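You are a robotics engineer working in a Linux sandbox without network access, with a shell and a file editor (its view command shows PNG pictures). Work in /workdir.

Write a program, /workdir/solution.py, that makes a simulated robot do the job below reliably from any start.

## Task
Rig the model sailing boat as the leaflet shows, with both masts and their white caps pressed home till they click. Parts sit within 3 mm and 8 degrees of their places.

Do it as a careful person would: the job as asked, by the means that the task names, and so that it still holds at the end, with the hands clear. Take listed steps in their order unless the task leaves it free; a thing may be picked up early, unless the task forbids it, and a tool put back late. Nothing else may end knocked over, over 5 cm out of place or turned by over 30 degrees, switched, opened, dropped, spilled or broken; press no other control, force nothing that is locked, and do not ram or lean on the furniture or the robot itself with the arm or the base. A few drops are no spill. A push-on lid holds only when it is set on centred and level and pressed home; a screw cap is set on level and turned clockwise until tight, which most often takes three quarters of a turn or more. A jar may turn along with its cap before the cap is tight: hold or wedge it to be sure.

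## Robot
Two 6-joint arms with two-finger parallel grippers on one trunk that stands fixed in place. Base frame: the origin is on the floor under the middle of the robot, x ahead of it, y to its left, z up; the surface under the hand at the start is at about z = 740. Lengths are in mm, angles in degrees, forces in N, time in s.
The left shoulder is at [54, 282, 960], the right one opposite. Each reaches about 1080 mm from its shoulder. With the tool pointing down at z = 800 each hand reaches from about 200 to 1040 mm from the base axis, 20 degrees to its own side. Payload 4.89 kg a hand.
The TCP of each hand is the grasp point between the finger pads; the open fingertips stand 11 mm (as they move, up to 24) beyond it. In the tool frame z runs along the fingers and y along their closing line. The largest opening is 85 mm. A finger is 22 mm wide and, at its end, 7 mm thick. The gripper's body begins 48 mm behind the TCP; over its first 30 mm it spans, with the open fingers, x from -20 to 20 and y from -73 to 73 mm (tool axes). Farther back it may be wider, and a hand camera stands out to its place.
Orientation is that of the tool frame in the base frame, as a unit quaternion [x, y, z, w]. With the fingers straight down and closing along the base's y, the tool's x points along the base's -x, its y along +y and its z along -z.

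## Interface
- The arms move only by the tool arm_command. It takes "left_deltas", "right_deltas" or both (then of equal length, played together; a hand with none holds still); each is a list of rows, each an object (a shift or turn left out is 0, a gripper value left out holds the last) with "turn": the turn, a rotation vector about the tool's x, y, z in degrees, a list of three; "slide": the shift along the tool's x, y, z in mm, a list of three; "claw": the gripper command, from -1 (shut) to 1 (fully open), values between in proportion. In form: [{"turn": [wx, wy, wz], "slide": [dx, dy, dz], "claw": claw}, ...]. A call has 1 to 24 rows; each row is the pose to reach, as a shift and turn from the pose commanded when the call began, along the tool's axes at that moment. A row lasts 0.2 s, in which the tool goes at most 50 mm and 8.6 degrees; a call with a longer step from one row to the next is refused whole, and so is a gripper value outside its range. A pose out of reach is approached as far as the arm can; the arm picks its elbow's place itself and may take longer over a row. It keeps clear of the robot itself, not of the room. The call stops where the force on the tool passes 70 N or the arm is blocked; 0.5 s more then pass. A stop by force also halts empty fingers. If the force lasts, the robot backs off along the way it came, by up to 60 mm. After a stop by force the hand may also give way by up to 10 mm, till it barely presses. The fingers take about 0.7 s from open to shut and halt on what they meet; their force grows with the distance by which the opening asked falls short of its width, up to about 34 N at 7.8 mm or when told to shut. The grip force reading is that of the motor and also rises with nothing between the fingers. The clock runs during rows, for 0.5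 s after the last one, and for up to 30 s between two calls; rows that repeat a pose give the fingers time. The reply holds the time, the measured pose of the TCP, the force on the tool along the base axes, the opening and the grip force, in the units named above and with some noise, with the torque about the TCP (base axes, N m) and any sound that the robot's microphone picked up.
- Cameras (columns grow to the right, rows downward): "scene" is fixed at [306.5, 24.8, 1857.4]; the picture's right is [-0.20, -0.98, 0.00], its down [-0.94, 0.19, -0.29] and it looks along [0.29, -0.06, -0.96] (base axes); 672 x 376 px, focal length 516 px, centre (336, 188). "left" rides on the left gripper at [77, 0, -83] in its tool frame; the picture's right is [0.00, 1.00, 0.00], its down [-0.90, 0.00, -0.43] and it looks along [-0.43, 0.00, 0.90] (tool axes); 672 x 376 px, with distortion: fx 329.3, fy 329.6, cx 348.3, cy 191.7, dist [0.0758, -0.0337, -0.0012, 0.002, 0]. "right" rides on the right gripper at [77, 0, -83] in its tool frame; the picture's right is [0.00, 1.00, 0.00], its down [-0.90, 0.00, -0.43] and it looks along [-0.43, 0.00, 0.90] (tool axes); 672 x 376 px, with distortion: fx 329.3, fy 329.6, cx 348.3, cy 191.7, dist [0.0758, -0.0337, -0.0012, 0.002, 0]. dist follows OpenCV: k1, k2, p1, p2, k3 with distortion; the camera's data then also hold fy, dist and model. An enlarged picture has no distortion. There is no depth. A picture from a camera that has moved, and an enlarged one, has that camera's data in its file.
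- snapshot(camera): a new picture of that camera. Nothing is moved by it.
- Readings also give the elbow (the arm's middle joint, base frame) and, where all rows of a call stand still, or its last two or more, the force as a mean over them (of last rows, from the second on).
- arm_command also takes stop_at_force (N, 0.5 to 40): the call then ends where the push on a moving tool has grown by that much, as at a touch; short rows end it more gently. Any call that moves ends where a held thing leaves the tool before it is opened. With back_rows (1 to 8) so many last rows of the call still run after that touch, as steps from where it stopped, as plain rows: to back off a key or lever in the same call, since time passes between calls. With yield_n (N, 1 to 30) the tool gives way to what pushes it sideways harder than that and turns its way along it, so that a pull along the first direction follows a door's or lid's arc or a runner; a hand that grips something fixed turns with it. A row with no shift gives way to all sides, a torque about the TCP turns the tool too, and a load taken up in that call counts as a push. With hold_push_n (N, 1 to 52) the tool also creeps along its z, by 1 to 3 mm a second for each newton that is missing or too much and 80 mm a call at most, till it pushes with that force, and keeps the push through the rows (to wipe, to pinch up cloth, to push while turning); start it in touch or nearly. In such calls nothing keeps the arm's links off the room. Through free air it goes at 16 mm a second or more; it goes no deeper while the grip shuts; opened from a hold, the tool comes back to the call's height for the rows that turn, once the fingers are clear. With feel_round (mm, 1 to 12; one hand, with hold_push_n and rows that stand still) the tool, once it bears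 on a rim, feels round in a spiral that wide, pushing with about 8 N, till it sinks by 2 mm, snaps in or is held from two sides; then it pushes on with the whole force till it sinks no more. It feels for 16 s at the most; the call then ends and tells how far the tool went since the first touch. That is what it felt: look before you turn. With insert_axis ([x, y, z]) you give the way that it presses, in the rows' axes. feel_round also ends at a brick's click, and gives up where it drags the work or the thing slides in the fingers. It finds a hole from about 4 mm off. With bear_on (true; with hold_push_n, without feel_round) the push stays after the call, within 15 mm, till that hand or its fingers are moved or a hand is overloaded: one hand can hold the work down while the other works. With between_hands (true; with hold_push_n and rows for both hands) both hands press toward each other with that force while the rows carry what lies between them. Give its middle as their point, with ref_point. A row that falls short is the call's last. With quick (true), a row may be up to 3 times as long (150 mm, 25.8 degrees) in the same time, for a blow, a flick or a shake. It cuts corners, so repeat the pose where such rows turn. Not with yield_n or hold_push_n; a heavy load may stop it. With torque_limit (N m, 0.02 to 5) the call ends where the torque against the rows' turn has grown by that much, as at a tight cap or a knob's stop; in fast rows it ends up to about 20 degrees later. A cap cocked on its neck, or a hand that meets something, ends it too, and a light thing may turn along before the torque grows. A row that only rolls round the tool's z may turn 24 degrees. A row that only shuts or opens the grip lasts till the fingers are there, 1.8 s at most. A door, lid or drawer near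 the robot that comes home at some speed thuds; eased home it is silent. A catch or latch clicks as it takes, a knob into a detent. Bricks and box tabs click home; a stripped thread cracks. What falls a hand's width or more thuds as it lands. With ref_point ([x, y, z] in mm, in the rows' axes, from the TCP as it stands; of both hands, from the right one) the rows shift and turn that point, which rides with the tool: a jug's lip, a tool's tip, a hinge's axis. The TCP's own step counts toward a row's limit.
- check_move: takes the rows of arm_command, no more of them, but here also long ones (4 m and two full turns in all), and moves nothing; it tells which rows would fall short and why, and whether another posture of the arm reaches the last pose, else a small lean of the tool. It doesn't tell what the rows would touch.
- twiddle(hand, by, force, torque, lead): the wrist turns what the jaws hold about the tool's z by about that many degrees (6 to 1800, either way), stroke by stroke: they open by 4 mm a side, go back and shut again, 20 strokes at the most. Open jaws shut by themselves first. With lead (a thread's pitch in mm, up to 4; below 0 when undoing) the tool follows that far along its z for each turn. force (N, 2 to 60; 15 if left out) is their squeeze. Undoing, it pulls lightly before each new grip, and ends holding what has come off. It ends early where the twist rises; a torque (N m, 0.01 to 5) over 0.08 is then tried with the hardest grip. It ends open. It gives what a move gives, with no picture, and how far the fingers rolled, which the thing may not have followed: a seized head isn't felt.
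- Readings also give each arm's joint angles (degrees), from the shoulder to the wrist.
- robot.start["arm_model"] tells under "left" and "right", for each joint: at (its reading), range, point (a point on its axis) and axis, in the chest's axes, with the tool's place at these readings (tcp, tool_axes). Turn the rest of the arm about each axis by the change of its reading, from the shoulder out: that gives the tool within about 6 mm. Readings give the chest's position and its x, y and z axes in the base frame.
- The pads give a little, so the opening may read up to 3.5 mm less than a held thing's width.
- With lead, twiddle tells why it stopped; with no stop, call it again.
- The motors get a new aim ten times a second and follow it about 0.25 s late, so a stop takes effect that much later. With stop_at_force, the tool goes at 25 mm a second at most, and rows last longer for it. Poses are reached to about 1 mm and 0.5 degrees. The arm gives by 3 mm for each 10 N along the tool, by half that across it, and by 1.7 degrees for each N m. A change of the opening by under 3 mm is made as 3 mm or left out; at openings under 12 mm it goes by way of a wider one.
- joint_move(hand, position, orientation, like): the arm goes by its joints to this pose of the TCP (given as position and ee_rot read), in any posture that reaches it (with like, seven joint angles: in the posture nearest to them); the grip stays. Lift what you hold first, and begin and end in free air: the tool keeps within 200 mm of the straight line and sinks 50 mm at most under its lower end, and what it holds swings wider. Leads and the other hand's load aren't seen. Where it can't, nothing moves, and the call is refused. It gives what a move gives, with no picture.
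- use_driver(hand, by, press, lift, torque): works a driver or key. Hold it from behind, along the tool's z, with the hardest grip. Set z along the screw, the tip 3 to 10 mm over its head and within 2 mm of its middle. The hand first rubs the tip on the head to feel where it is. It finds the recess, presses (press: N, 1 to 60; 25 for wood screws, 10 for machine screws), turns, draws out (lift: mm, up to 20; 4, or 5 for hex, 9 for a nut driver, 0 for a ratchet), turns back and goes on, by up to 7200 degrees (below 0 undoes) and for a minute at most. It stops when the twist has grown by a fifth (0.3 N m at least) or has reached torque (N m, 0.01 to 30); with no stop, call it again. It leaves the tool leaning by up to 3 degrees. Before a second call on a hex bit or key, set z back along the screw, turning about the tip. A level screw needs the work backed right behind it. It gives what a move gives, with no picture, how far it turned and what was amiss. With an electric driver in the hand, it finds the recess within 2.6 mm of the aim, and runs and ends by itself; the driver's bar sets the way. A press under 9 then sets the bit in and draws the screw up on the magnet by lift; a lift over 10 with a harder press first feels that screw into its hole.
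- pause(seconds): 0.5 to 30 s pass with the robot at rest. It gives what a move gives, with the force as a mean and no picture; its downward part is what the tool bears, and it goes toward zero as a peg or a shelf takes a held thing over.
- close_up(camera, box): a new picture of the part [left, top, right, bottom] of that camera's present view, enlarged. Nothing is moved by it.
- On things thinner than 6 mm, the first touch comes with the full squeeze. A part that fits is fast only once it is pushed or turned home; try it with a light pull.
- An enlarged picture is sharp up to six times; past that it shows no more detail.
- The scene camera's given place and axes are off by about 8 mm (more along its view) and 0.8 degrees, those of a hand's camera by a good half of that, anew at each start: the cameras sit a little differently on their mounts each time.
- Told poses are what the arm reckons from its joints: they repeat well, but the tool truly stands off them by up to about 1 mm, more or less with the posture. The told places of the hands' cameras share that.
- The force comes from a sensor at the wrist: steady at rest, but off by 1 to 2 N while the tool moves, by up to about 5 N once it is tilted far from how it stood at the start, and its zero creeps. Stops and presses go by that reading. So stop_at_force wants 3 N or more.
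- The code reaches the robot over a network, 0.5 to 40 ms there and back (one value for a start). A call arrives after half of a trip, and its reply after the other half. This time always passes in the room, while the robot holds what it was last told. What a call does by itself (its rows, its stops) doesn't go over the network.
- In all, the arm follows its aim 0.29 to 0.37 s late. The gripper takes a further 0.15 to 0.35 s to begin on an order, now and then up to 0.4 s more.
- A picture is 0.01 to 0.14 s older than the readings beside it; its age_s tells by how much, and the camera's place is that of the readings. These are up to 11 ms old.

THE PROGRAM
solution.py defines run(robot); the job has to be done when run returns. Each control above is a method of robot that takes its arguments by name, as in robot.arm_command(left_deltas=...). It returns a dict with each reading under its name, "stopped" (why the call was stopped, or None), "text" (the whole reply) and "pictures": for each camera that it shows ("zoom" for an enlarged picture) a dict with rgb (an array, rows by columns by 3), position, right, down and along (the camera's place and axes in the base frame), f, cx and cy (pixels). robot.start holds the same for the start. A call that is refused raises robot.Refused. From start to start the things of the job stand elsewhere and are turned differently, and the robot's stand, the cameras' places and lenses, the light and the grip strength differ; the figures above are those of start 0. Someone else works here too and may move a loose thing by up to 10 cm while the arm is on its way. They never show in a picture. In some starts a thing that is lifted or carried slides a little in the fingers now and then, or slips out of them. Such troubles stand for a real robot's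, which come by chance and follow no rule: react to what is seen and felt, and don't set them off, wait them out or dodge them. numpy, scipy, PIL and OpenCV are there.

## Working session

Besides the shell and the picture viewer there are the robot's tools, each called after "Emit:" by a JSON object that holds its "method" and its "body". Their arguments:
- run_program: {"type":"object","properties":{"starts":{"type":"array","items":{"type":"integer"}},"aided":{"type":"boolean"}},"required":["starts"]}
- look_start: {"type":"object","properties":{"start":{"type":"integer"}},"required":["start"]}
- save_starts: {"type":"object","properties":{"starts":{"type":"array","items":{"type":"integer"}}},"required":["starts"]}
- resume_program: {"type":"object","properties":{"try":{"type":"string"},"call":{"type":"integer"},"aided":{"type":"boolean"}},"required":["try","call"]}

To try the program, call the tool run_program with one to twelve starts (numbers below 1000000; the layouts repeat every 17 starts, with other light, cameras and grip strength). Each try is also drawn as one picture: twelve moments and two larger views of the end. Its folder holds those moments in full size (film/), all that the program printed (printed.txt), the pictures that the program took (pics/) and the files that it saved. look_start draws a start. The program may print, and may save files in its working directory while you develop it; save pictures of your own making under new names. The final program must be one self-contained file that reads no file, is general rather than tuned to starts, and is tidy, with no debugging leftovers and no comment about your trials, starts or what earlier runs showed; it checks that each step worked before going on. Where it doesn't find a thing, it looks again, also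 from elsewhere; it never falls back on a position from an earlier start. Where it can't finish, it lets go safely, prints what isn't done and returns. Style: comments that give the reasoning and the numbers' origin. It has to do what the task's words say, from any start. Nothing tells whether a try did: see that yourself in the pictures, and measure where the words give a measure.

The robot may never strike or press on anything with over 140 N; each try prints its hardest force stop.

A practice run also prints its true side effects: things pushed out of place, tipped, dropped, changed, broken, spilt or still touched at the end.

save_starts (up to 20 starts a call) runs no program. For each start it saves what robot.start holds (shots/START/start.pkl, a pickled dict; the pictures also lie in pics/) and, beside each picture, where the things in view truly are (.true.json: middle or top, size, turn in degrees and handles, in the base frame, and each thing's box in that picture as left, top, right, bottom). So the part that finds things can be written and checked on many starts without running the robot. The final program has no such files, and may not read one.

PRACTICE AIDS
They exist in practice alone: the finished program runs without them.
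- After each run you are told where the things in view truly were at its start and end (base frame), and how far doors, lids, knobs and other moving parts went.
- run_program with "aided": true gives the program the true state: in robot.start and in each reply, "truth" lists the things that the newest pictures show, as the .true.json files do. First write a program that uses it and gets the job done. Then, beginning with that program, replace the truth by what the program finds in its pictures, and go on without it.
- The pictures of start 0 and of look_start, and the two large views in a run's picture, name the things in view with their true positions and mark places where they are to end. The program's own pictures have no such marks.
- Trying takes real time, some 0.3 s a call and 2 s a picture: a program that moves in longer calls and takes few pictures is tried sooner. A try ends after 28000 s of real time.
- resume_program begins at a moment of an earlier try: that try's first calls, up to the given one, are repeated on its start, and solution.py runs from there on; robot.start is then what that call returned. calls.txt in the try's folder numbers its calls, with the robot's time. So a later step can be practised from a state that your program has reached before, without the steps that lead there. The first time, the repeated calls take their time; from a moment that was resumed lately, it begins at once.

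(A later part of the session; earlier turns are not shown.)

```bash
cd /workdir && cat src/c_vision.py src/d_arm.py
```

```text
# ---------------------------------------------------------------------------- vision

# Hue, saturation and brightness (against the table's) of each material, from shade to glare.
COLOURS = {
    "table": ((55, 170), (0.08, 0.90), (0.3, 3.0)),
    "wood": ((34, 46), (0.25, 1.00), (0.45, 3.0)),
    "dark": ((8, 30), (0.45, 1.00), (0.1, 0.9)),
    "brown": ((21, 32), (0.55, 1.00), (0.45, 1.4)),
    "white": ((-90, 62), (0.00, 0.27), (1.0, 4.0)),
    "red": ((-15, 14), (0.35, 1.00), (0.7, 4.0)),
    "yellow": ((39, 52), (0.75, 1.00), (1.0, 4.0)),
    "green": ((84, 125), (0.70, 1.00), (0.3, 2.0)),
    "teal": ((132, 165), (0.55, 1.00), (0.4, 3.0)),
    "orange": ((22, 31), (0.88, 1.00), (0.8, 3.0)),
}
NOWHERE = np.zeros((0, 3))


def within(values, limits, soft):
    """1 between the limits, falling to 0 at the given distance outside them."""
    return np.clip(np.minimum(values - limits[0], limits[1] - values) / soft + 1, 0, 1)


def sample(image, uv):
    """Bilinear samples at pixel places (a x b x 2); zero outside the picture."""
    return cv2.remap(image, uv.astype(np.float32), None, cv2.INTER_LINEAR)


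class View:
    """An enlarged (so undistorted) picture of a hand camera."""

    def __init__(self, picture, arm, other_arm=Solids()):
        self.arm, self.told, self.tool = arm, told_camera(picture), arm.tool
        self.rgb, self.f = np.asarray(picture["rgb"], np.uint8), picture["f"]
        self.centre = np.array([picture["cx"], picture["cy"]]) - 0.5    # to whole pixels' middles
        self.size = np.array(self.rgb.shape[1::-1])
        self.gripper = gripper_model(round(arm.opening)).solids[:-2].at(arm.tool) + other_arm     # but not the camera itself
        self.gripper.halves = self.gripper.halves + 1.2
        self.layers = {}

    @property
    def camera(self):
        return shifted(self.told @ self.arm.camera_error, self.arm.bias)

    @property
    def eye(self):
        return self.camera[:3, 3]

    def project(self, points):
        camera = self.camera
        q = (points - camera[:3, 3]) @ camera[:3, :3]
        depth = np.maximum(q[..., 2], 1.0)
        return q[..., :2] * (self.f / depth)[..., None] + self.centre, depth

    def rays(self, uv):
        return np.column_stack([(uv - self.centre) / self.f, np.ones(len(uv))]) @ self.camera[:3, :3].T

    def inside(self, uv, margin=4):
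        return ((uv > margin) & (uv < self.size - margin)).all(-1)

    def smooth(self):
        """The picture on a square-root scale, so that edges in the shade count like lit ones."""
        if "smooth" not in self.layers:
            self.layers["smooth"] = cv2.GaussianBlur(np.sqrt(self.rgb.astype(np.float32) + 8) * 20, (0, 0), 0.8)
        return self.layers["smooth"]

    def layer(self, name, level):
        """A colour's likeness, or the edges' directions, blurred and shrunk by 2 ** level (1 or more)."""
        if (name, level) not in self.layers:
            if level > 1:
                found = cv2.pyrDown(self.layer(name, level - 1)) * (1.6 if name == "edges" else 1)
            else:
                found = self.edge_field() if name == "edges" else self.likeness(name)
            self.layers[name, level] = found
        return self.layers[name, level]

    def likeness(self, colour):
        hue, saturation, value = cv2.split(cv2.cvtColor(cv2.pyrDown(self.rgb).astype(np.float32), cv2.COLOR_RGB2HSV))
        hue[hue > 270] -= 360
        hue[saturation < 0.09] = 40     # the hue of a grey is noise; the light is warm
        table = (hue > 62) & (hue < 170)
        value /= np.percentile(value[table], 70) if table.mean() > 0.05 else np.median(value) + 1
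        hues, saturations, values = COLOURS[colour]
        return (within(hue, hues, 5) * within(saturation, saturations, 0.15) * within(value, values, 0.3)).astype(np.float32)

    def edge_field(self):
        """Thin edges as vectors at twice their normal's angle, so that dark-light and light-dark agree."""
        gx, gy = (cv2.Sobel(self.smooth(), -1, *d, scale=1 / 8) for d in ((1, 0), (0, 1)))
        field = np.dstack([(gx * gx - gy * gy).sum(2), 2 * (gx * gy).sum(2)])
        power = norm(field) + 1e-6
        normal = np.arctan2(field[..., 1], field[..., 0]) / 2
        step = np.dstack([np.cos(normal), np.sin(normal)])
        grid = np.indices(self.size, np.float32).T
        crest = (power >= sample(power, grid + step)) & (power > sample(power, grid - step))
        return cv2.GaussianBlur(cv2.pyrDown(field * (4 * crest / (power + 40))[..., None]).astype(np.float32), (0, 0), 0.6)

    def look_up(self, name, uv, blur):
        level = int(np.clip(round(np.log2(blur)), 1, 4))
        return sample(self.layer(name, level), uv / 2 ** level)

    def snap(self, uv, normals, reach):
        """The edge nearest to each pixel place along its normal: offset (px) and a weight of 0 to 1."""
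        s = np.arange(-int(2 * reach) - 3, int(2 * reach) + 4)
        line, aside = uv[:, None] + s[:, None] * normals[:, None], normals[:, None, ::-1] * (1, -1)
        left, middle, right = (sample(self.smooth(), line + k * aside) for k in (-1.2, 0, 1.2))
        profile = (left + middle + right) / 3
        slope, skew = norm(profile[:, 2:] - profile[:, :-2]) / 2, norm(right - left)[:, 2:-2] / 2.4
        before, at, after, s = slope[:, :-2], slope[:, 1:-1], slope[:, 2:], s[2:-2]
        # A crest counts if it is stronger than the grain and runs within 35 degrees of the model's edge.
        weight = ((at >= before) & (at > after) & (at > 2.5) & (skew < 0.7 * at)) * at / (at + 8)
        best = np.arange(len(uv)), np.argmax(weight * np.exp(-0.5 * (s / reach) ** 2), 1)
        bend = np.minimum(before[best] - 2 * at[best] + after[best], -1e-6)
        return s[best[1]] + np.clip((before[best] - after[best]) / (2 * bend), -0.5, 0.5), weight[best]


def outline(edges, T, eye):
    """Edge samples in the base frame with their tangents, as seen from the eye; T may be a stack."""
    points, tangents = apply(T, edges[:, :3]), edges[:, 3:6] @ np.swapaxes(T[..., :3, :3], -1, -2)
    return points + edges[:, 6:] * unit(np.cross(tangents, points - eye)), tangents


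def in_sight(model, T, view, others):
    points, tangents = outline(model.edges, T, view.eye)
    seen = view.inside(view.project(points)[0]) & (angle(tangents, points - view.eye) % 160 > 20)
    for solids in (view.gripper, model.solids.at(T), others):
        seen[seen] = ~solids.hide(points[seen], view.eye)
    return seen


Fit = collections.namedtuple("Fit", "pose support seen weight")


def refine(model, T, views, others=Solids(), trust=(6, 6, 6, 10, 10, 10), about=None, expected=None,
           reach=(2.5, 1.5, 1, 0.6, 0.4)):
    """Pull a model's edges onto the pictures' edges by robust least squares.

    trust is how far the expected pose (or T) may be off (mm, degrees) along and round the axes of the
    frame about.  The Fit gives the share of the edges in sight that were met, how many samples were in
    sight, and the inverse covariance of the pose's shift and turn in that frame.
    """
    about = pose(apply(T, model.middle[None])[0]) if about is None else about
    moved = np.zeros(6) if expected is None else twist_of(inverse(about) @ T @ inverse(expected) @ about)
    prior, sight = np.diag(1 / np.square(np.array(trust, float))), {}
    for stage, span in enumerate(reach):
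        weight, pull, met, count = prior.copy(), -prior @ moved, 0.0, 0
        for view in views:
            if stage in (0, 2):
                sight[view] = model.edges[in_sight(model, T, view, others)]
            if len(sight[view]) < 4:
                continue
            points, tangents = outline(sight[view], T, view.eye)
            uv, depth = view.project(points)
            normals = unit(view.project(points + 0.1 * tangents)[0] - uv)[:, ::-1] * (-1, 1)
            pixel = depth.mean() / view.f
            offset, strength = view.snap(uv, normals, max(1.2, span / pixel))
            error = offset * depth / view.f
            # How the edge moves along its normal for each millimetre that the point moves.
            slope = np.column_stack([normals, -np.sum(normals * (uv - view.centre), 1) / view.f])
            slope = slope @ view.camera[:3, :3].T @ about[:3, :3]
            J = np.hstack([slope, np.radians(np.cross(apply(inverse(about), points), slope))])
            w = strength / (1 + (error / max(0.6 * span, pixel)) ** 2) ** 2 / (0.1 + pixel ** 2)
            weight += J.T @ (J * w[:, None])
            pull += J.T @ (w * error)
            met += np.sum((strength > 0) * np.exp(-0.5 * (error / (0.25 + 0.7 * pixel)) ** 2))
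            count += len(error)
        step = np.linalg.solve(weight, pull)
        moved += step
        T = about @ nudge(step) @ inverse(about) @ T
    return Fit(T, met / (count + 8), count, weight)


def polish(model, T, views, others, trust, about=None, expected=None, tries=10):
    """The best refinement from several starts: shading lines leave false fits a millimetre from the true one."""
    about = pose(apply(T, model.middle[None])[0]) if about is None else about
    expected = T if expected is None else expected
    fits = [refine(model, T, views, others, trust, about, expected)]
    for twist in RANDOM.normal(size=(tries, 6)) * trust * np.linspace(0, 0.8, tries)[:, None]:
        start = about @ nudge(twist) @ inverse(about) @ (expected if len(fits) % 2 else fits[0].pose)
        fits.append(refine(model, start, views, others, trust, about, expected, (1.2, 0.8, 0.5, 0.4)))
    return max(fits, key=lambda fit: fit.support + 0.01 * (fit is fits[0]))


def rate(model, poses, masks, blur):
    """How well each of many poses agrees with the masked views, blurred by so many millimetres."""
    sums, counts = np.zeros((2, len(poses))), np.zeros((2, len(poses)))
    middles = apply(poses, model.middle[None])[:, 0]
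    edges, facing = model.sketch
    for view, mask in masks.items():
        uv, depth = view.project(middles)
        near = view.inside(uv, -0.7 * model.radius * view.f / depth[:, None]) & (depth > 30)
        if not near.any():
            continue
        T, pixels = poses[near], blur * view.f / np.median(depth[near])
        for colour, probes in model.probes.items():
            uv, depth = view.project(apply(T, probes))
            reach, worth = np.moveaxis(sample(mask, uv / 4), -1, 0)
            ok = reach > depth - 14
            sums[0, near] += (ok * worth * view.look_up(colour, uv, pixels)).sum(1)
            counts[0, near] += ok.sum(1)
        way = np.einsum("ni,nij->nj", view.eye - middles[near], T[:, :3, :3])
        points, tangents = outline(edges, T, view.eye)
        uv, depth = view.project(points)
        dx, dy = np.moveaxis(unit(view.project(points + 0.5 * tangents)[0] - uv), -1, 0)
        ok = (sample(mask, uv / 4)[..., 0] > depth - 14) & facing[np.argmax(way @ COMPASS.T, 1)]
        field = view.look_up("edges", uv, pixels)
        sums[1, near] += (ok * np.clip(field[..., 0] * (dy * dy - dx * dx) - field[..., 1] * 2 * dx * dy, -0.2, 0.8)).sum(1)
        counts[1, near] += ok.sum(1)
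    # A pose of which little is in sight earns little, and one that sinks into the table is marked down.
    means = sums / (counts + [[0.3 * sum(map(len, model.probes.values()))], [0.2 * len(edges)]])
    return means[0] + 2 * means[1] - 0.03 * np.maximum(TABLE - 15 * (len(masks) == 1) - 2 - apply(poses, model.marks)[..., 2].min(1), 0)


def clutter(view, points):
    """Quarter-size picture of how far off the given surface points, or the fingers, end the view."""
    reach = np.full(view.size[::-1] // 4 + 1, 5e3, np.float32)
    uv, depth = view.project(points)
    ok = view.inside(uv, 0)
    if ok.any():
        np.minimum.at(reach, tuple(np.round(uv[ok] / 4).astype(int).T[::-1]), depth[ok])
        gap = int(np.clip(2 * view.f / np.median(depth[ok]), 2, 16)) | 1
        reach = cv2.morphologyEx(reach, cv2.MORPH_OPEN, np.ones((gap, gap), np.uint8))     # closes the gaps
    for corners in view.gripper[:12].corners():
        cv2.fillConvexPoly(reach, cv2.convexHull((view.project(corners)[0] / 4).astype(np.int32)), 0.0)
    return reach


def masks_for(views, fixed=NOWHERE, loose=NOWHERE):
    """For each view: how far it reaches, and what a colour counts for where a known thing explains it."""
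    masks = {}
    for view in views:
        taken = clutter(view, loose)
        worth = np.where(cv2.erode(taken, np.ones((2, 2), np.uint8)) < 5e3, 0.4, 1).astype(np.float32)
        masks[view] = np.dstack([np.minimum(taken, clutter(view, fixed)), worth])
    return masks


def distinct(model, poses, scores, count, apart):
    """Indices of the best poses, leaving out those that put the model about where a better one does."""
    order, kept = np.argsort(-scores)[:3000], []
    marks = apply(poses[order], model.marks)
    while len(order) and len(kept) < count:
        kept.append(order[0])
        far = norm(marks - marks[0]).mean(1) > apart
        order, marks = order[far], marks[far]
    return kept


def search(model, seeds, masks, start=6.0, keep=40, free=(1, 1, 1, 1, 1, 1)):
    """Improve rough poses by random trial at ever less blur; free scales the shifts and turns tried."""
    scores = np.concatenate([rate(model, part, masks, start) for part in np.array_split(seeds, len(seeds) // 2000 + 1)])
    poses = seeds[distinct(model, seeds, scores, keep, start)]
    for stage, blur in enumerate(np.geomspace(start, 1.2, 14)):
        twists = RANDOM.normal(size=(len(poses), 40, 6)) * RANDOM.random((len(poses), 40, 1)) * free * 1.3 * blur
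        twists[..., 3:] *= np.degrees(1 / model.arms)
        twists[:, 0] = 0
        nudges = pose(twists[..., :3], turn(twists[..., 3:].reshape(-1, 3)).reshape(-1, 40, 3, 3))
        trials = poses[:, None] @ pose(model.middle) @ nudges @ pose(-model.middle)
        scores = rate(model, trials.reshape(-1, 4, 4), masks, blur).reshape(-1, 40)
        best = trials[np.arange(len(poses)), scores.argmax(1)]
        poses = best[distinct(model, best, scores.max(1), max(5, int(keep * 0.9 ** stage)), blur)]
    return poses


def guesses(model, masks, count):
    """Random poses, resting or leaning, that put the model's main colour on a pixel of that colour."""
    colour, probes = next(iter(model.probes.items()))
    eyes, rays, weights = [], [], []
    for view, mask in masks.items():
        likeness = view.layer(colour, 2)
        rows, columns = np.nonzero(likeness > 0.3)
        rays.append(view.rays(4.0 * np.column_stack([columns, rows])))
        eyes.append(np.tile(view.eye, (len(rows), 1)))
        weights.append((likeness[rows, columns] * mask[rows, columns, 1]) ** 2 / view.f ** 2 * (view.eye[2] - TABLE) ** 2)
    eyes, rays, weights = np.vstack(eyes), np.vstack(rays), np.concatenate(weights)
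    if not len(weights):
        return np.zeros((0, 4, 4))
    chosen = RANDOM.choice(len(weights), count, p=weights / weights.sum())
    ups = RANDOM.choice(model.ups, count) + RANDOM.normal(size=(count, 3)) * RANDOM.choice([0.02, 0.4], (count, 1))
    R = turn(RANDOM.uniform(0, 360, (count, 1)) * Z) @ turn(swing(unit(ups), Z))
    probe = np.einsum("nij,nj->ni", R, RANDOM.choice(probes, count))
    # Most things lie on the table or on a plate; a dropped one may be up on the hull.
    floor = TABLE + RANDOM.choice([0, 0, 0, 8, 18, 100], count) * RANDOM.uniform(0.4, 1, count)
    height = floor - (R[:, 2] @ model.marks.T).min(1) + probe[:, 2]
    along = (height - eyes[chosen, 2]) / rays[chosen, 2]
    return pose(eyes[chosen] + along[:, None] * rays[chosen] - probe, R)


def calibrate(arm, model, T, views):
    """Correct a hand camera's told place so that views from all round agree on a thing standing at T."""
    about = pose(apply(T, model.middle[None])[0])
    for reach in ((3, 2, 1, 0.6), (1, 0.6, 0.4)):
        fits = []
        for view in views:
            firsts = [T]
            if reach[0] > 1:        # the told place may be 15 mm off, more than edges can be paired across
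                seeds = shifted(T, patch(*[steps(-15, 15, 2.5)] * 3))
                firsts = search(model, seeds, masks_for([view]), start=2.5, keep=12, free=(1, 1, 2, 0, 0, 1))
            fit = max((refine(model, first, [view], trust=(8, 8, 8, 1.5, 1.5, 1.5), about=about, reach=reach)
                       for first in firsts), key=lambda fit: fit.support)
            # The arm's own errors add some 0.4 mm and 0.08 degrees to each view.
            spread = inverse(fit.weight) + np.diag(np.repeat([0.4, 0.08], 3) ** 2)
            if fit.support > 0.55:
                fits.append((view.camera, fit.pose, np.linalg.cholesky(inverse(spread)).T))
        if len(fits) < 3:
            raise Trouble(f"the {arm.side} camera could not be calibrated")

        def misfit(x):
            true = about @ nudge(x[6:]) @ inverse(about) @ T
            rows = [weight @ twist_of(inverse(about) @ camera @ nudge(x[:6]) @ inverse(camera) @ seen @ inverse(true) @ about)
                    for camera, seen, weight in fits]
            level = [(true[2, 3] - TABLE) / 1.0, true[0, 2] / 0.003, true[1, 2] / 0.003]
            return np.concatenate(rows + [level, twist_of(arm.camera_error @ nudge(x[:6])) / np.repeat([6, 0.6], 3)])

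        x = least_squares(misfit, np.zeros(12), loss="soft_l1", f_scale=2).x
        arm.camera_error = arm.camera_error @ nudge(x[:6])
        T = about @ nudge(x[6:]) @ inverse(about) @ T
    return T


# ---------------------------------------------------------------------------- arms

# Link lengths, as robot.start["arm_model"] gives them.
UPPER_ARM, FOREARM, WRIST_TO_TCP = 425.0, 392.2, 242.0
UPPER_ARM_ASIDE, WRIST_ASIDE, WRIST_AHEAD = 138.0, 133.3, 99.7
REACH = 808.0               # shoulder to wrist; at 817 the elbow is straight
LINK = 62.0                 # radius that covers the links and their joint housings
ROLL_LIMIT = 170.0          # the last joint stops at 175


def lean_and_yaw(R):
    """Tool axes as a lean of the fingers off the vertical (rotation vector) and a yaw."""
    lean = swing(-Z, R[:3, 2])
    x = turn(-lean) @ -R[:3, 0]
    return lean, np.degrees(np.arctan2(x[1], x[0]))


def tool_axes(lean, yaw):
    return turn(lean) @ turn(np.multiply.outer(yaw, Z)) @ DOWN


def wrap(degrees):
    return (degrees + 180) % 360 - 180


class Arm:
    """One arm: its readings, its inverse kinematics and its basic moves."""

    def __init__(self, robot, side):
        self.robot, self.side = robot, side
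        self.sign = 1 if side == "left" else -1
        self.base = np.add(robot.start["chest position"], robot.start["arm_model"][side]["point"][0])
        self.camera_error = np.eye(4)   # true camera in the told camera's axes, found by calibration
        self.bias = np.zeros(3)         # added to the told places, so that both arms agree
        self.clicked = False            # set when a push fit is heard to snap during a call to this arm
        self.read(robot.start)
        self.unloaded = self.force
        self.mount = inverse(self.tool) @ told_camera(robot.start["pictures"][side])
        self.home = pose((380, self.sign * 560, 1150), tool_axes(0 * Z, self.sign * 20))

    def read(self, reply):
        self.tool = pose(reply[self.side + "_position"] + self.bias, Rotation.from_quat(reply[self.side + "_ee_rot"]).as_matrix())
        self.force = np.array(reply[self.side + "_contact_force"], float)
        self.opening = max(0.0, reply[self.side + "_opening"])
        self.clicked |= bool(re.search("heard:.*(snap|click)", reply.get("text", "")))
        return reply

    @property
    def pose(self):
        return self.tool

    @property
    def body(self):
        """The gripper and the links."""
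        links = Model(1e3)
        for a, b in itertools.pairwise(self.posture(self.tool)[2]):
            links.rod(a - 45 * unit(b - a), b + 45 * unit(b - a), 46, outline=False)
        return gripper_model(round(self.opening)).solids.at(self.tool) + links.solids

    def skin(self, tool, opening, bare=False):
        """Surface points of the gripper (bare: without its fingers) and, roughly, of the links."""
        axes = np.vstack([steps(a, b, 25) for a, b in itertools.pairwise(self.posture(tool)[2])])
        hand = gripper_model(round(opening)).skin
        hand = hand[hand[:, 2] < -120] if bare else hand
        return np.vstack([apply(tool, hand), (axes[:, None] + 50 * COMPASS[::3]).reshape(-1, 3)])

    def posture(self, tools):
        """Elbow-up solution for tool poses: shoulder-to-wrist stretch, wrist roll, and the joints' places."""
        z = tools[..., :3, 2]
        hub = tools[..., :3, 3] - WRIST_TO_TCP * z - self.base
        radius = np.maximum(norm(hub[..., :2]), WRIST_ASIDE + 1)
        pan = np.arctan2(hub[..., 1], hub[..., 0]) + self.sign * np.arcsin(WRIST_ASIDE / radius)
        across = np.stack([-np.sin(pan), np.cos(pan), 0 * pan], -1)
        ahead = unit(np.cross(z, across))
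        bend = hub - WRIST_AHEAD * ahead
        wrist = bend + self.sign * WRIST_ASIDE * across
        stretch = norm(wrist)
        along = np.minimum((stretch ** 2 + UPPER_ARM ** 2 - FOREARM ** 2) / (2 * stretch), UPPER_ARM)[..., None]
        elbow = along * unit(wrist) + np.sqrt(UPPER_ARM ** 2 - along ** 2) * np.cross(unit(wrist), across)
        roll = np.degrees(np.arctan2(np.sum(tools[..., :3, 1] * ahead, -1), -np.sum(tools[..., :3, 0] * ahead, -1)))
        # The wrist locks up when the fingers point along the elbow's axis, and the gripper meets the
        # forearm when they point back at it; these, and a tightly folded arm, count like too far a stretch.
        awkward = np.max([500 * (abs(np.sum(z * across, -1)) - 0.93), 300 * (np.sum(z * unit(elbow - wrist), -1) - 0.55), 230 - stretch], 0)
        shoulder = -self.sign * UPPER_ARM_ASIDE * across
        return np.maximum(stretch, REACH + awkward), roll, self.base + np.stack([shoulder, shoulder + elbow, elbow, wrist, bend, hub], -2)

    def reaches(self, tools, spare=0.0):
        stretch, roll, _ = self.posture(tools)
        return (stretch < REACH - spare) & (abs(roll) < ROLL_LIMIT - spare / 3)

    def send(self, tools, claw=None, **options):
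        """One call through the given tool poses, which are taken relative to where the tool is."""
        relative = inverse(self.tool) @ np.asarray(tools)
        rows = [{"slide": T[:3, 3].tolist(), "turn": turn_of(T[:3, :3]).tolist()} for T in relative]
        if claw is not None:
            rows[0]["claw"] = float(claw)
        return self.read(self.robot.arm_command(**{self.side + "_deltas": rows}, **options))

    def between(self, a, b, step, turn_step=7.5):
        """Tool poses from a (left out) to b: straight, and rolling the way the wrist can."""
        (lean0, yaw0), (lean1, yaw1) = lean_and_yaw(a), lean_and_yaw(b)
        if angle(a[:3, 0], b[:3, 0]) + angle(a[:3, 2], b[:3, 2]) < 20:
            spin = wrap(yaw1 - yaw0)
        else:
            roll = self.posture(a)[1] - self.posture(b)[1]      # the joint counts against the yaw
            spin = roll + wrap(yaw1 - yaw0 - roll)
        n = int(np.ceil(max(norm(b[:3, 3] - a[:3, 3]) / step, (abs(spin) + norm(lean1 - lean0)) / turn_step, 1)))
        t = np.arange(1, n + 1) / n
        return pose(a[:3, 3] + np.outer(t, b[:3, 3] - a[:3, 3]),
                    tool_axes(lean0 + np.outer(t, lean1 - lean0), yaw0 + t * spin))

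    def move(self, *goals, step=45.0, opening=None):
        """Go through free air by straight legs; a row is repeated at each corner so it isn't cut."""
        rows, at = [], self.tool
        for goal in goals:
            rows += list(self.between(at, goal, step)) + [goal]
            at = goal
        while rows:
            # A call's rows are turns from its first pose, so they must stay short of a half turn.
            count = min(len(rows), 22)
            reply = self.send(rows[:count], None if opening is None else claw_for(opening))
            rows = rows[count:]
            if reply["stopped"]:
                raise Trouble(f"the {self.side} arm was stopped on its way")
        # After a push the commanded pose is no longer the true one; a second call makes up for that.
        if 3 < norm(self.tool[:3, 3] - goals[-1][:3, 3]) < 40:
            self.glide(goals[-1], step=8, stop_at_force=15)
        if norm(self.tool[:3, 3] - goals[-1][:3, 3]) > 6:
            raise Trouble(f"the {self.side} arm fell short of its goal")
        self.unloaded = self.force      # the sensor's zero depends on how the tool is turned

    def glide(self, *goals, step=1.3, **options):
        """A short, slow move by straight legs, in one call."""
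        legs = list(itertools.pairwise((self.tool,) + goals))
        step = max(step, sum(norm(b[:3, 3] - a[:3, 3]) for a, b in legs) / (23 - len(legs)))
        spin = max(2.5, sum(norm(turn_of(a[:3, :3].T @ b[:3, :3])) for a, b in legs) / 8)
        return self.send([T for a, b in legs for T in self.between(a, b, step, spin)][:23] + [goals[-1]], **options)

    def set_fingers(self, opening):
        """Open or shut where the hand is; 0 squeezes with full force."""
        return self.send([self.tool] * 2, claw_for(opening))


def claw_for(opening):
    return np.clip(opening / 42.6 - 1, -1, 1)


def told_camera(picture):
    u, _, vt = np.linalg.svd(np.column_stack([picture[k] for k in ("right", "down", "along")]))
    return pose(picture["position"], u @ vt)
```

```bash
cd /workdir && cat src/e_scene.py src/f_looking.py
```

```text
# ---------------------------------------------------------------------------- the things on the table

class Thing:
    """A model and its pose, which is kept relative to whatever carries it."""

    def __init__(self, name, model):
        self.name, self.model = name, model
        self.offset = self.carrier = None

    @property
    def pose(self):
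        return self.offset if self.carrier is None else self.carrier.pose @ self.offset

    @property
    def middle(self):
        return apply(self.pose, self.model.middle[None])[0]

    def put(self, T, carrier=None):
        self.carrier, self.offset = carrier, T if carrier is None else inverse(carrier.pose) @ T


Grip = collections.namedtuple("Grip", "tool point width cost")


def grips_at(points, closings, width, bites, cost=0.0, asides=(0,)):
    """Every way, 15 degrees apart, to pinch at the points.

    bite is how far the fingertips go past the point, aside how far it lies off the pads' middle line.
    """
    for point, closing, bite, aside, around in itertools.product(points, closings, bites, asides, range(0, 360, 15)):
        z = turn(around * closing) @ axes_along(closing)[:, 0]
        R = np.column_stack([np.cross(closing, z), closing, z])
        yield Grip(pose(point + R @ (aside, 0, bite - fingertip(width)), R), np.array(point, float), width,
                   cost + 0.3 * (max(bites) - bite))


class Part(Thing):
    """A part of the kit.

    It belongs at goal in the frame of its base and is let go at one of its landings from there.  It first meets
    its seat entry above that, at its points mating.  twins are its symmetries and rests its places
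    in the fixtures.  A part with a crown can be pushed home by that point; one that clicks has to be.
    """

    def __init__(self, name, model, base, goal, entry, mating, grips, twins=(np.eye(3),), rests=(),
                 landings=(np.eye(4),), crown=None, clicks=False):
        super().__init__(name, model)
        self.base, self.goal, self.entry, self.mating = base, goal, entry, np.array(mating, float)
        self.grips, self.twins, self.rests = list(grips), pose(R=twins), rests
        self.landings = np.vstack([landing @ (self.twins if len(twins) <= 4 else self.twins[::5]) for landing in landings])
        self.crown, self.clicks = crown, clicks
        self.grip = self.gripped = None         # the grip it is held by, and its pose in the hand just after
        self.setbacks = 0                       # troubles since it was gripped
        self.moves = 0                          # how often it was put down on the table
        self.clicked = self.done = False
        self.doubtful = True                    # it has to be looked for before it is touched
        self.tries = 0
        self.failures = collections.Counter()   # by the point gripped

    @property
    def held(self):
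        return isinstance(self.carrier, Arm)

    @property
    def ready(self):
        """Is all in place that is to carry it?"""
        return all(base.done for base in self.bases()[1:])

    def seat(self):
        return self.base.pose @ self.goal

    def bases(self):
        """What the part is to rest on, from the hull up."""
        return (self.base.bases() if isinstance(self.base, Part) else []) + [self.base]

    def nearest_seat(self):
        """Of the poses in which it would look seated, the one that is turned least from its own."""
        seats = self.seat() @ self.twins
        return seats[norm(turn_of(seats[:, :3, :3] @ self.pose[:3, :3].T)).argmin()]

    def note(self, T):
        """Take it to be at T; if that is its seat, it rides there, in the one of its symmetries that the goal names."""
        self.put(T)
        self.doubtful = False
        if self.ready and self.sits():
            self.put(T @ inverse(self.nearest_seat()) @ self.seat(), self.base)

    def sits(self):
        """Is it in its place?  The task allows 3 mm and 8 degrees; the rest is left for errors of measuring."""
        seat = self.nearest_seat()
        return (not self.held and norm(self.pose[:3, 3] - seat[:3, 3]) < 2.4
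                and norm(apply(self.pose, self.mating) - apply(seat, self.mating)).max() < 3.5
                and norm(turn_of(seat[:3, :3] @ self.pose[:3, :3].T)) < 6.5)

    def started(self):
        """Is it far enough into its seat to be pushed home?"""
        seat = self.nearest_seat()
        off = (apply(self.pose, self.mating) - apply(seat, self.mating)).mean(0)
        return self.crown is not None and norm(off[:2]) < 4.5 and off[2] < 9.5 and angle(self.pose[:3, 2], Z) < 15


def kit_for(hull):
    """The parts in the leaflet's order."""
    half_turns, spins = turn([0 * Z, 180 * Z]), round_about(Z, 6)
    radial, corners = round_about(Z, 15)[:, :, 0], (-7, 7)

    # The slot is so close under the hull's side that the hand must lean outward by 6 degrees and hold
    # the board by its end, where the finger passes between two pins.  The board drops the last 2 mm.
    # Leaning by 10 it goes in less deep, but the hand may then slant toward the bow, which adds reach.
    grips = [*grips_at(patch((-49, 49), [0], [14]), (Y, -Y), 6, (2.5,)),
             *grips_at(patch((0, -42, 42), [0], [0]), (Z, -Z), 32, (2,), 3)]
    landings = [pose((0, 0.4, drop - 16), turn(lean * X)) @ pose(16 * Z) for lean, drop in ((6, 2), (10, 4.5))]
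    parts = [Part("name board", board_model(), hull, spot(0, SLOT_Y, SLOT_FLOOR + 16), 7, patch((-55, 55), [0], [-16]), grips,
                  half_turns, [spot(*BOARD_REST, PLATE_TOP + 16, -90)], landings, 16 * Z)]

    # What is round and lies on its side is stood up by a slanting hand, with the pads' corners.
    keg = keg_model()
    grips = [*grips_at([7 * Z, -7 * Z], radial, 22, (4, 8)), *grips_at([0 * Z], radial, 22, (5,), 4, corners + (0,))]
    for x, name in zip(RING_X, ("aft keg", "forward keg")):
        parts.append(Part(name, keg, hull, spot(x, 0, SOLE + 18), 71 - SOLE, [0 * Z], grips, np.vstack([spins, spins @ turn(180 * X)])))

    thwarts = {}
    for colour, rest in zip(STATION, (64, 120, 176)):
        spread = PIN_SPREAD[colour]
        grips = [grip for y in (0, 10, -10, 20, -20) for grip in grips_at([y * Y], (X, -X), 26, (2.5, 5), abs(y) / 8)]
        grips += grips_at([0 * Z], (Y, -Y), 2 * spread + 16, (2.5, 5), 3) if spread < 31 else []
        grips += grips_at([spread * Y, -spread * Y], (Z, -Z), 6.8, (6,), 8)
        thwarts[colour] = Part(colour + " thwart", thwart_model(colour), hull, spot(STATION[colour], 0, GUNWALE + 3.5), 12,
                               [spread * Y, -spread * Y], grips, np.vstack([half_turns, half_turns @ turn(180 * X)]),
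                               [spot(0, rest, RAIL_TOP + 3.4, -90)])
    parts += thwarts.values()

    pole = pole_model()
    grips = [grip for y in (25, 40, 55, 70, 110) for closing in round_about(Y, 15)[:, :, 0]
             for grip in grips_at([y * Y], [closing], 10.7, (4,), abs(y - 50) / 8 + 40 * abs(closing[0] * closing[2]))]
    for i, x in enumerate(POLE_X):
        parts.append(Part(f"pole {i + 1}", pole, hull, spot(x, -half_beam(x), GUNWALE + 5.5), 16, [0 * Y, 2 * half_beam(x) * Y],
                          grips, turn([0 * Y, 180 * Y]), [spot(-118, 265 + 32 * k, RAIL_TOP + 5.5, -90) for k in range(6)]))

    foot = [-PEG * Z]
    grips = [*grips_at([24 * Z], (Y, -Y), 15.7, (6, 10)), *grips_at([9 * Z], (Y, -Y), 15.7, (5,), 4),
             *grips_at([(-50, 0, 10.7)], round_about(turn(-13 * Y) @ X, 30) @ Y, 8, (3,), 12),
             *grips_at([-16 * Z], (X, -X), PEG_WIDTH, (3,), 8)]
    parts.append(Part("steering oar", oar_model(), thwarts["orange"], spot(0, 0, 3.5), PEG, foot, grips,
                      rests=[spot(*OAR_SOCKET, SOCKET_TOP, -90)]))

    # Only the masthead and the collar are free of the sail.
    masts = []
    for name, colour, thwart, socket in zip(("mainsail", "foresail"), MAST_TOP, ("green", "yellow"), MAST_SOCKETS):
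        top = MAST_TOP[colour]
        grips = [*grips_at([(top - 13) * Z], radial, 12, (4, 10)), *grips_at([5.5 * Z], radial, 15, (4.5,)),
                 *grips_at([(top - 10) * Z], radial, 12, (3.3,), 30, corners), *grips_at([5.5 * Z], radial, 15, (4,), 30, corners)]
        masts.append(Part(name, mast_model(colour), thwarts[thwart], spot(0, 0, 3.5, SAIL_TURN), PEG, foot, grips,
                          rests=[spot(*socket, SOCKET_TOP, SAIL_TURN - 90) @ pose(R=turn(2 * Y))], crown=(top + 10) * Z, clicks=True))

    cap = cap_model()
    grips = [*grips_at([8 * Z], radial, 18, (3, 5.5)), *grips_at([8 * Z], radial, 18, (4.5,), 4, corners)]
    return parts + masts + [Part(mast.name + "'s cap", cap, mast, spot(0, 0, top), 10, [0 * Z], grips, spins, crown=19 * Z, clicks=True)
                            for mast, top in zip(masts, MAST_TOP.values())]


class Scene:
    """What is known of the table, and whether an arm can pass there."""

    def __init__(self, robot):
        self.robot = robot
        self.arms = [Arm(robot, "left"), Arm(robot, "right")]
        self.hull, self.fixtures = Thing("hull", hull_model()), Thing("fixtures", fixtures_model())
        self.easel, self.neighbour = Thing("easel", easel_model()), Thing("next table", neighbour_model())
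        self.parts = kit_for(self.hull)

    def known(self, *but):
        things = [self.hull, self.fixtures, self.easel, self.neighbour] + self.parts
        return [thing for thing in things if thing.offset is not None and thing not in but]

    def solids(self, *but):
        return sum((thing.model.solids.at(thing.pose) for thing in self.known(*but)), Solids())

    def skin(self, *but):
        return np.vstack([NOWHERE] + [apply(thing.pose, thing.model.skin) for thing in self.known(*but)])

    def other(self, arm):
        return self.arms[1 - self.arms.index(arm)]

    def load(self, arm):
        return next((part for part in self.parts if part.carrier is arm), None)

    def on_table(self, points, margin=0.0):
        low, high = np.transpose([TABLE_X, TABLE_Y])
        q = apply(inverse(self.fixtures.pose), points)[:, :2]
        return ((q > low + margin) & (q < high - margin)).all(1)

    def obstacles(self, arm, *but):
        """Surface points of all that an arm must not touch, the other arm too."""
        other = self.other(arm)
        return np.vstack([self.skin(self.load(arm), *but), other.skin(other.tool, other.opening)])

    def clearance(self, arm, tools, opening, points, load=None, enough=-1e3):
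        """Least gap from the arm, and from a held part, to the table and the points; 30 at the most."""
        solids = gripper_model(round(opening)).solids + (load.model.solids.at(load.offset) if load else Solids())
        corners = solids.corners().reshape(-1, 3)
        low, high, least = corners.min(0) - 30, corners.max(0) + 30, 30.0
        sparse = points[points[:, 2] > TABLE + 30][::7]
        for tool, joints in zip(tools, arm.posture(tools)[2]):
            q = (points - tool[:3, 3]) @ tool[:3, :3]
            q = q[((q > low) & (q < high)).all(1)]
            least = min(least, apply(tool, corners)[:, 2].min() - TABLE, solids.gap(q, 30), joints[:, 2].min() - LINK - TABLE)
            for a, b in itertools.pairwise(joints):
                along = np.clip((sparse - a) @ (b - a) / np.sum((b - a) ** 2), 0, 1)
                least = min(least, norm(sparse - a - along[:, None] * (b - a)).min() - LINK)
            if least < enough:
                break
        return least

    def route(self, arm, goal, opening):
        """Corners of a clear way to the goal: straight, else over the top, else round by the side."""
        start, load, points = arm.tool, self.load(arm), self.obstacles(arm)
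        margin = min(22, self.clearance(arm, np.array([start, goal]), opening, points, load) - 1.5)

        def corner(T, height, inward):
            by = inward * unit((arm.base - T[:3, 3]) * (1, 1, 0))
            return shifted(T, by + max(0, height - T[2, 3]) * Z)

        def routes():
            yield [goal]
            for rise, inward in sorted(itertools.product(range(0, 330, 45), (0, 70, 150)), key=sum):
                height = min(start[2, 3], goal[2, 3]) + rise
                yield [corner(start, height, inward), corner(goal, height, inward), goal]
            for _ in range(150):
                a, b = (shifted(T, RANDOM.uniform((-120, -120, 0), (120, 120, 200))) for T in (start, goal))
                between = pose(RANDOM.uniform((400, -350, 950), (800, 350, 1200)), arm.between(a, b, 1e3, 40)[0, :3, :3])
                yield [a, between, b, goal] if RANDOM.random() < 0.5 else [a, b, goal]

        for corners in routes():
            tools = np.vstack([arm.between(a, b, 18) for a, b in itertools.pairwise([start] + corners)])
            if arm.reaches(tools, -6).all() and self.clearance(arm, tools, opening, points, load, margin) >= margin:
                return corners
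        raise Trouble(f"no clear way for the {arm.side} arm")

    def travel(self, arm, goal, opening=None):
        """Move through free air, setting the fingers on the way unless they hold something."""
        loaded = self.load(arm) is not None
        corners = self.route(arm, goal, arm.opening if opening is None else max(opening, arm.opening))
        arm.move(*corners, step=30 if loaded else 45, opening=None if loaded else opening)

    def give_way(self, to):
        """Park the other arm."""
        arm = self.other(to)
        if norm(arm.tool[:3, 3] - arm.home[:3, 3]) > 20 and not self.load(arm):
            self.travel(arm, arm.home)


# ---------------------------------------------------------------------------- looking

SURE = 0.6          # share of its edges that a true fit meets; false ones stay near 0.4 to 0.5
HULL_PLAY = (1.5, 1.5, 1, 0.2, 0.2, 0.4)    # how far the arms' errors may seem to move the hull
SMALL = 25.0        # from afar, a thing of less radius can't be told upright from upside down


def sighting(target, ways, yaws, distance, dip=19.0):
    """Tool poses whose camera looks at the target from the given directions.

    The line of sight runs dip degrees off the tool's axis, which is well above the fingers in the picture.
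    """
    R = turn(swing(-Z, -ways)) @ turn(np.multiply.outer(yaws, Z)) @ DOWN @ turn(dip * Y)
    return pose(target + distance * ways - R @ CAMERA[:3, 3], R)


def jittered(model, T, shift, twist, count=800):
    spread = RANDOM.normal(size=(count, 6)) * np.repeat([shift, twist], 3) * RANDOM.random((count, 1))
    return T @ pose(model.middle + spread[:, :3], turn(spread[:, 3:])) @ pose(-model.middle)


def settled(model, fit, views, solids):
    """Most things rest level: take a nearly level fit as level unless the pictures speak against it."""
    ups = np.vstack([model.ups, -model.ups]) @ fit.pose[:3, :3].T
    up = ups[ups[:, 2].argmax()]
    if angle(up, Z) > 9:
        return fit
    middle = apply(fit.pose, [model.middle])[0]
    level = refine(model, pose(middle, turn(swing(up, Z))) @ shifted(fit.pose, -middle), views, solids, (2, 2, 2, 0.1, 0.1, 4))
    return level if level.support > fit.support - 0.03 else fit


class Lookout(Scene):
    """Finds the things with the hand cameras."""

    def shoot(self, arm, points, margin=14.0):
        """An enlarged picture of the points, with a margin in millimetres round them."""
        whole = self.robot.start["pictures"][arm.side]
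        size = np.array(np.shape(whole["rgb"])[1::-1], float)
        q = apply(inverse(arm.tool @ arm.mount @ arm.camera_error), points)
        depth = np.maximum(q[:, 2:], 30)
        uv, pad = q[:, :2] / depth * whole["f"] + (whole["cx"], whole["cy"]), margin / depth * whole["f"]
        low, high = np.clip((uv - pad).min(0), 0, size), np.clip((uv + pad).max(0), 0, size)
        extent = size * np.clip(max((high - low) / size), 0.2, 1)
        corner = np.clip((low + high - extent) / 2, 0, size - extent)
        return self.zoom(arm, np.concatenate([corner, corner + extent]))

    def zoom(self, arm, box):
        reply = self.robot.close_up(camera=arm.side, box=[int(round(v)) for v in box])
        return View(reply["pictures"]["zoom"], arm, self.other(arm).body)

    def viewpoints(self, arm, target, distance):
        slant, bearing, yaw = patch((5, 20, 35, 50), range(0, 360, 30), range(0, 360, 30)).T
        ways = (turn(bearing[:, None] * Z) @ turn(slant[:, None] * Y))[:, :, 2]
        tools = sighting(target, ways, yaw, distance)
        ok = arm.reaches(tools, 8) & (tools[:, 2, 2] < -0.55)
        return tools[ok], ways[ok]

    def take_post(self, points, but=(), unlike=(), margin=14.0, apart=32.0, avoid=NOWHERE):
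        """Bring a free arm's camera to where it sees the points well, apart degrees from the directions unlike."""
        target = points.mean(0)
        distance = 170 + 1.2 * (norm(points - target).max() + margin)
        options = []
        for arm in [arm for arm in self.arms if not self.load(arm)]:
            for further in (0, 70, 150):
                tools, ways = self.viewpoints(arm, target, distance + further)
                cost = (further / 6 + angle(ways, Z) / 3 + angle(tools[:, :3, 2], -Z) / 4 + norm(tools[:, :3, 3] - arm.tool[:3, 3]) / 40
                        + abs(arm.posture(tools)[1] - arm.posture(arm.tool)[1]) / 12)
                for way in unlike:
                    cost += 2 * np.maximum(apart - angle(ways, way), 0)
                options += [(c, arm, tool) for c, tool in zip(cost, tools)]
        busy = [arm for arm in self.arms if self.load(arm)]
        solids = sum((arm.body for arm in busy), self.solids(*but))
        skin, best = np.vstack([self.skin(), avoid] + [arm.skin(arm.tool, arm.opening) for arm in busy]), (np.inf,)
        for cost, arm, tool in sorted(options, key=lambda option: option[0])[:600]:
            if cost > best[0]:
                break
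            cost += 110 * solids.hide(points, (tool @ CAMERA)[:3, 3]).mean()
            if cost < best[0] and self.clearance(arm, tool[None], 85, skin) > 28:
                best = cost, arm, tool
        if len(best) == 1:
            raise Trouble("no viewpoint")
        self.give_way(best[1])
        self.travel(*best[1:], 60)
        return best[1]

    def look(self, points, but=(), unlike=(), margin=14.0):
        return self.shoot(self.take_post(points, but, unlike, margin), points, margin)

    def survey(self):
        """Picture the whole table from 470 mm above it, in overlapping strips and from alternate sides."""
        views = []
        for arm in self.arms:
            if self.load(arm):
                continue
            self.give_way(arm)
            for x, y in ((600, 550), (780, 420), (600, 290), (760, 160), (600, 30)):
                eye, aim = np.array([x, arm.sign * y, TABLE + 470]), np.array([x / 2 + 360, arm.sign * y, TABLE])
                self.travel(arm, sighting(aim, unit(eye - aim), -arm.sign * 90.0, norm(eye - aim), 15), 85)
                views += [self.zoom(arm, box) for box in ((0, 30, 356, 229), (316, 30, 672, 229))]
        return views

    def candidates(self, thing, views, hints=(), anywhere=False):
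        """Possible poses of a thing, best first: near the hinted poses, or anywhere in the views."""
        model, riders = thing.model, [part for part in self.parts if part.carrier is thing]
        solids = self.solids(thing, *riders)
        masks = masks_for(views, self.skin(*[t for t in self.known() if t is not self.fixtures]),
                          self.skin(self.fixtures, thing, *riders))
        poses = list(hints)
        for hint in hints:
            poses += list(search(model, jittered(model, hint, 8, 8), masks, 3.5, 16))
        if anywhere:
            seeds = guesses(model, masks, 20000)
            middles, lowest = apply(seeds, model.middle[None])[:, 0], apply(seeds, model.marks)[..., 2].min(1)
            gaps = cKDTree(self.skin(thing, *riders)).query(middles, distance_upper_bound=model.radius + 5)[0]
            # Leave out guesses that are off the table, inside something or up in the air.
            seeds = seeds[self.on_table(middles) & (gaps > 0.7 * np.ptp(model.skin, axis=0).min() / 2)
                          & ((lowest < TABLE + 3) | np.isfinite(gaps))]
            poses += list(search(model, seeds, masks, 3 + model.radius / 20, 60)) if len(seeds) else []
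        fits = [settled(model, refine(model, T, views, solids), views, solids) for T in poses]
        fits = [fit for fit in fits if self.plausible(thing, fit.pose, self.solids(thing, self.neighbour, *riders))]
        if not fits:
            return []
        poses = np.array([fit.pose for fit in fits])
        merits = np.array([fit.support for fit in fits]) + 0.3 * rate(model, poses, masks, 1.2)
        for hint in hints:                                      # things mostly stay where they were
            merits += 0.15 * (norm(apply(poses, model.middle[None]) - apply(hint, model.middle[None]))[:, 0] < 4)
        return [fits[i] for i in distinct(model, poses, merits, 6, 6)]

    def plausible(self, thing, T, solids):
        """A part can't be inside another or in the table, and doesn't hang in the air."""
        skin = apply(T, np.vstack([thing.model.skin[::3], thing.model.solids.frames[:, :3, 3]]))
        gap, height = solids.gap(skin, 10), skin[:, 2].min() - TABLE
        if thing.held:
            return -2 < gripper_model(round(thing.grip.width)).solids.at(thing.carrier.tool).gap(skin, 5) < 2.5
        if thing.ready and norm(T[:3, 3] - thing.seat()[:3, 3]) < 9:
            return True     # the models have no holes for pins and pegs
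        return gap > -3 and height > -3 and min(gap, height) < 6 and self.on_table(skin.mean(0)[None])[0]

    def agree(self, views, things, place):
        """Correct the poses of the hull and of what sits on it by the first view, and the other views by them.

        The arms' errors differ by a millimetre or two from view to view; this takes them out round the
        given place.  Tells for each thing whether it is where it was thought to be, or out of sight.
        """
        there = []
        for thing in things:
            play = HULL_PLAY if thing is self.hull else (2, 2, 0.3, 0.7, 0.7, 3) if thing.clicks else (0.6, 0.6, 0.3, 0.3, 0.3, 0.7)
            for view in views:
                trust = np.array(play if view is views[0] else (1.5, 1.5, 1.5, 0.1, 0.1, 0.1))
                fit = refine(thing.model, thing.pose, [view], self.solids(thing), trust, pose(place))
                if fit.support < SURE + 0.08 and fit.seen >= 60:
                    wider = polish(thing.model, thing.pose, [view], self.solids(thing), trust * (2, 2, 1, 1, 1, 1), pose(place), tries=25)
                    fit = wider if wider.support > fit.support + 0.04 else fit
                if view is views[0]:
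                    there.append(fit.support > SURE - 0.1 or fit.seen < 60)
                    if fit.support > SURE - 0.1:
                        thing.put(fit.pose, thing.carrier)
                elif fit.support > SURE - 0.1:
                    view.told = thing.pose @ inverse(fit.pose) @ view.told
        return there

    def confirm(self, thing, T):
        """Look closely from two sides at where a part should be; note its pose if it is there or near by."""
        for _ in range(3):
            views, marks = [], apply(T, thing.model.marks)
            for _ in range(2):
                views.append(self.look(marks, [thing], [unit(view.eye - marks.mean(0)) for view in views]))
            if thing.ready and norm(marks.mean(0) - thing.seat()[:3, 3]) < 120:
                self.agree(views, thing.bases(), thing.seat()[:3, 3])
            fits = self.candidates(thing, views, [T])
            if not fits or fits[0].support < SURE or thing.model.radius < SMALL:
                fits = self.candidates(thing, views, [T], anywhere=True)
            if not fits or fits[0].support < SURE - 0.1:
                return False
            # A fit counts only where the pictures were aimed at it, and so show all of it.
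            aimed = norm(apply(fits[0].pose, thing.model.marks).mean(0) - marks.mean(0)) < 12
            T = fits[0].pose
            if aimed and fits[0].support > SURE:
                thing.note(T)
                return True
            if aimed:
                break
        return False

    def find(self, part, views=None):
        """Look for a part where it was, then round that place, then all over the table."""
        last, part.doubtful = part.pose, True
        if last is not None and self.confirm(part, last):
            return
        for attempt in range(3):
            if attempt or views is None:
                views = self.survey() if attempt or last is None else self.look_round(last[:3, 3])
            rests = [self.fixtures.pose @ rest for rest in part.rests]
            for fit in self.candidates(part, views, rests, anywhere=True)[:4]:
                if self.confirm(part, fit.pose):
                    return
        raise Trouble(f"the {part.name} was not found")

    def look_round(self, place):
        """Three wide views of the table within 150 mm of a place."""
        points, views = np.append(place[:2], TABLE + 20) + patch((-90, 90), (-90, 90), [0]), []
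        for _ in range(3):
            views.append(self.look(points, self.parts, [unit(view.eye - points.mean(0)) for view in views], margin=60))
        return views

    def find_standing(self, thing, views, within_x, within_y):
        """The hull or the fixtures, which stand level on the table, turned any way."""
        x, y, yaw = patch(steps(*within_x, 25), steps(*within_y, 25), range(0, 360, 10)).T
        seeds = pose(np.column_stack([x, y, TABLE + 0 * x]), turn(yaw[:, None] * Z))
        masks = masks_for(views, loose=self.skin(thing, self.fixtures, *self.parts))
        fits = [refine(thing.model, T, views, trust=(8, 8, 2, 0.3, 0.3, 3))
                for T in search(thing.model, seeds, masks, 14, 30, (1, 1, 0, 0, 0, 1))]
        merits = rate(thing.model, np.array([fit.pose for fit in fits]), masks, 2.5)
        return fits[merits.argmax()]

    def calibrate_camera(self, arm):
        """Five views of the hull, turned as far from each other as the arm allows; returns where they put it."""
        target = apply(self.hull.pose, [GUNWALE * Z])[0]
        tools = self.viewpoints(arm, target, 330)[0]
        tools = tools[(tools[:, 2, 3] > TABLE + 270) & (tools[:, 2, 2] < -0.75)]    # above the masts and the easel
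        chosen = [tools[tools[:, 2, 2].argmin()]]
        while len(chosen) < 5:
            apart = np.min([norm(turn_of(tools[:, :3, :3] @ T[:3, :3].T)) for T in chosen], 0)
            chosen.append(tools[apart.argmax()])
        self.give_way(arm)
        views = []
        for tool in sorted(chosen, key=lambda T: arm.posture(T)[1]):
            self.travel(arm, tool, 85)
            views.append(self.zoom(arm, (150, 30, 550, 254)))
        self.hull.put(calibrate(arm, self.hull.model, self.hull.pose, views))
        return self.hull.pose[:3, 3]

    def take_stock(self):
        """Find everything, and calibrate both cameras on the way."""
        for arm in self.arms:
            arm.move(shifted(arm.tool, (TABLE + 390 - arm.tool[2, 3]) * Z), arm.home, opening=85)
        views = self.survey()
        self.hull.put(self.find_standing(self.hull, views, (400, 1000), (-350, 350)).pose)
        places = {arm: self.calibrate_camera(arm) for arm in self.arms[::-1]}
        for arm, place in places.items():
            arm.bias = arm.bias + (places[self.other(arm)] - place) / 2
        self.hull.put(pose(sum(places.values()) / 2, self.hull.pose[:3, :3]))
        self.fixtures.put(self.find_standing(self.fixtures, views, (400, 1000), (-200, 200)).pose)
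        self.spot_parts(views)
        for part in sorted(self.parts, key=lambda part: -part.model.radius):
            if part.doubtful:
                with contextlib.suppress(Trouble):      # it is looked for again when its turn comes
                    self.find(part, views)

    def spot_parts(self, views):
        """Note what the survey shows of the easel and the parts."""
        self.neighbour.put(self.fixtures.pose)
        seeds = self.fixtures.pose @ pose(patch([0], steps(-80, 80, 3), [0]))
        self.easel.put(seeds[rate(self.easel.model, seeds, masks_for(views), 3).argmax()])
        # Big things first: what they explain can no longer pass for a keg or a cap.
        for part in sorted(self.parts, key=lambda part: -part.model.radius):
            rests = [self.fixtures.pose @ rest for rest in part.rests]
            rests = [T for T in rests if self.plausible(part, T, self.solids())][:1]
            fits = self.candidates(part, views, rests)
            if not fits or fits[0].support < SURE + 0.1:
                fits = self.candidates(part, views, rests, anywhere=True)
            if fits and fits[0].support > SURE - 0.1:
                part.put(fits[0].pose)
                part.doubtful = fits[0].support < SURE + 0.1 or part.model.radius < SMALL
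```

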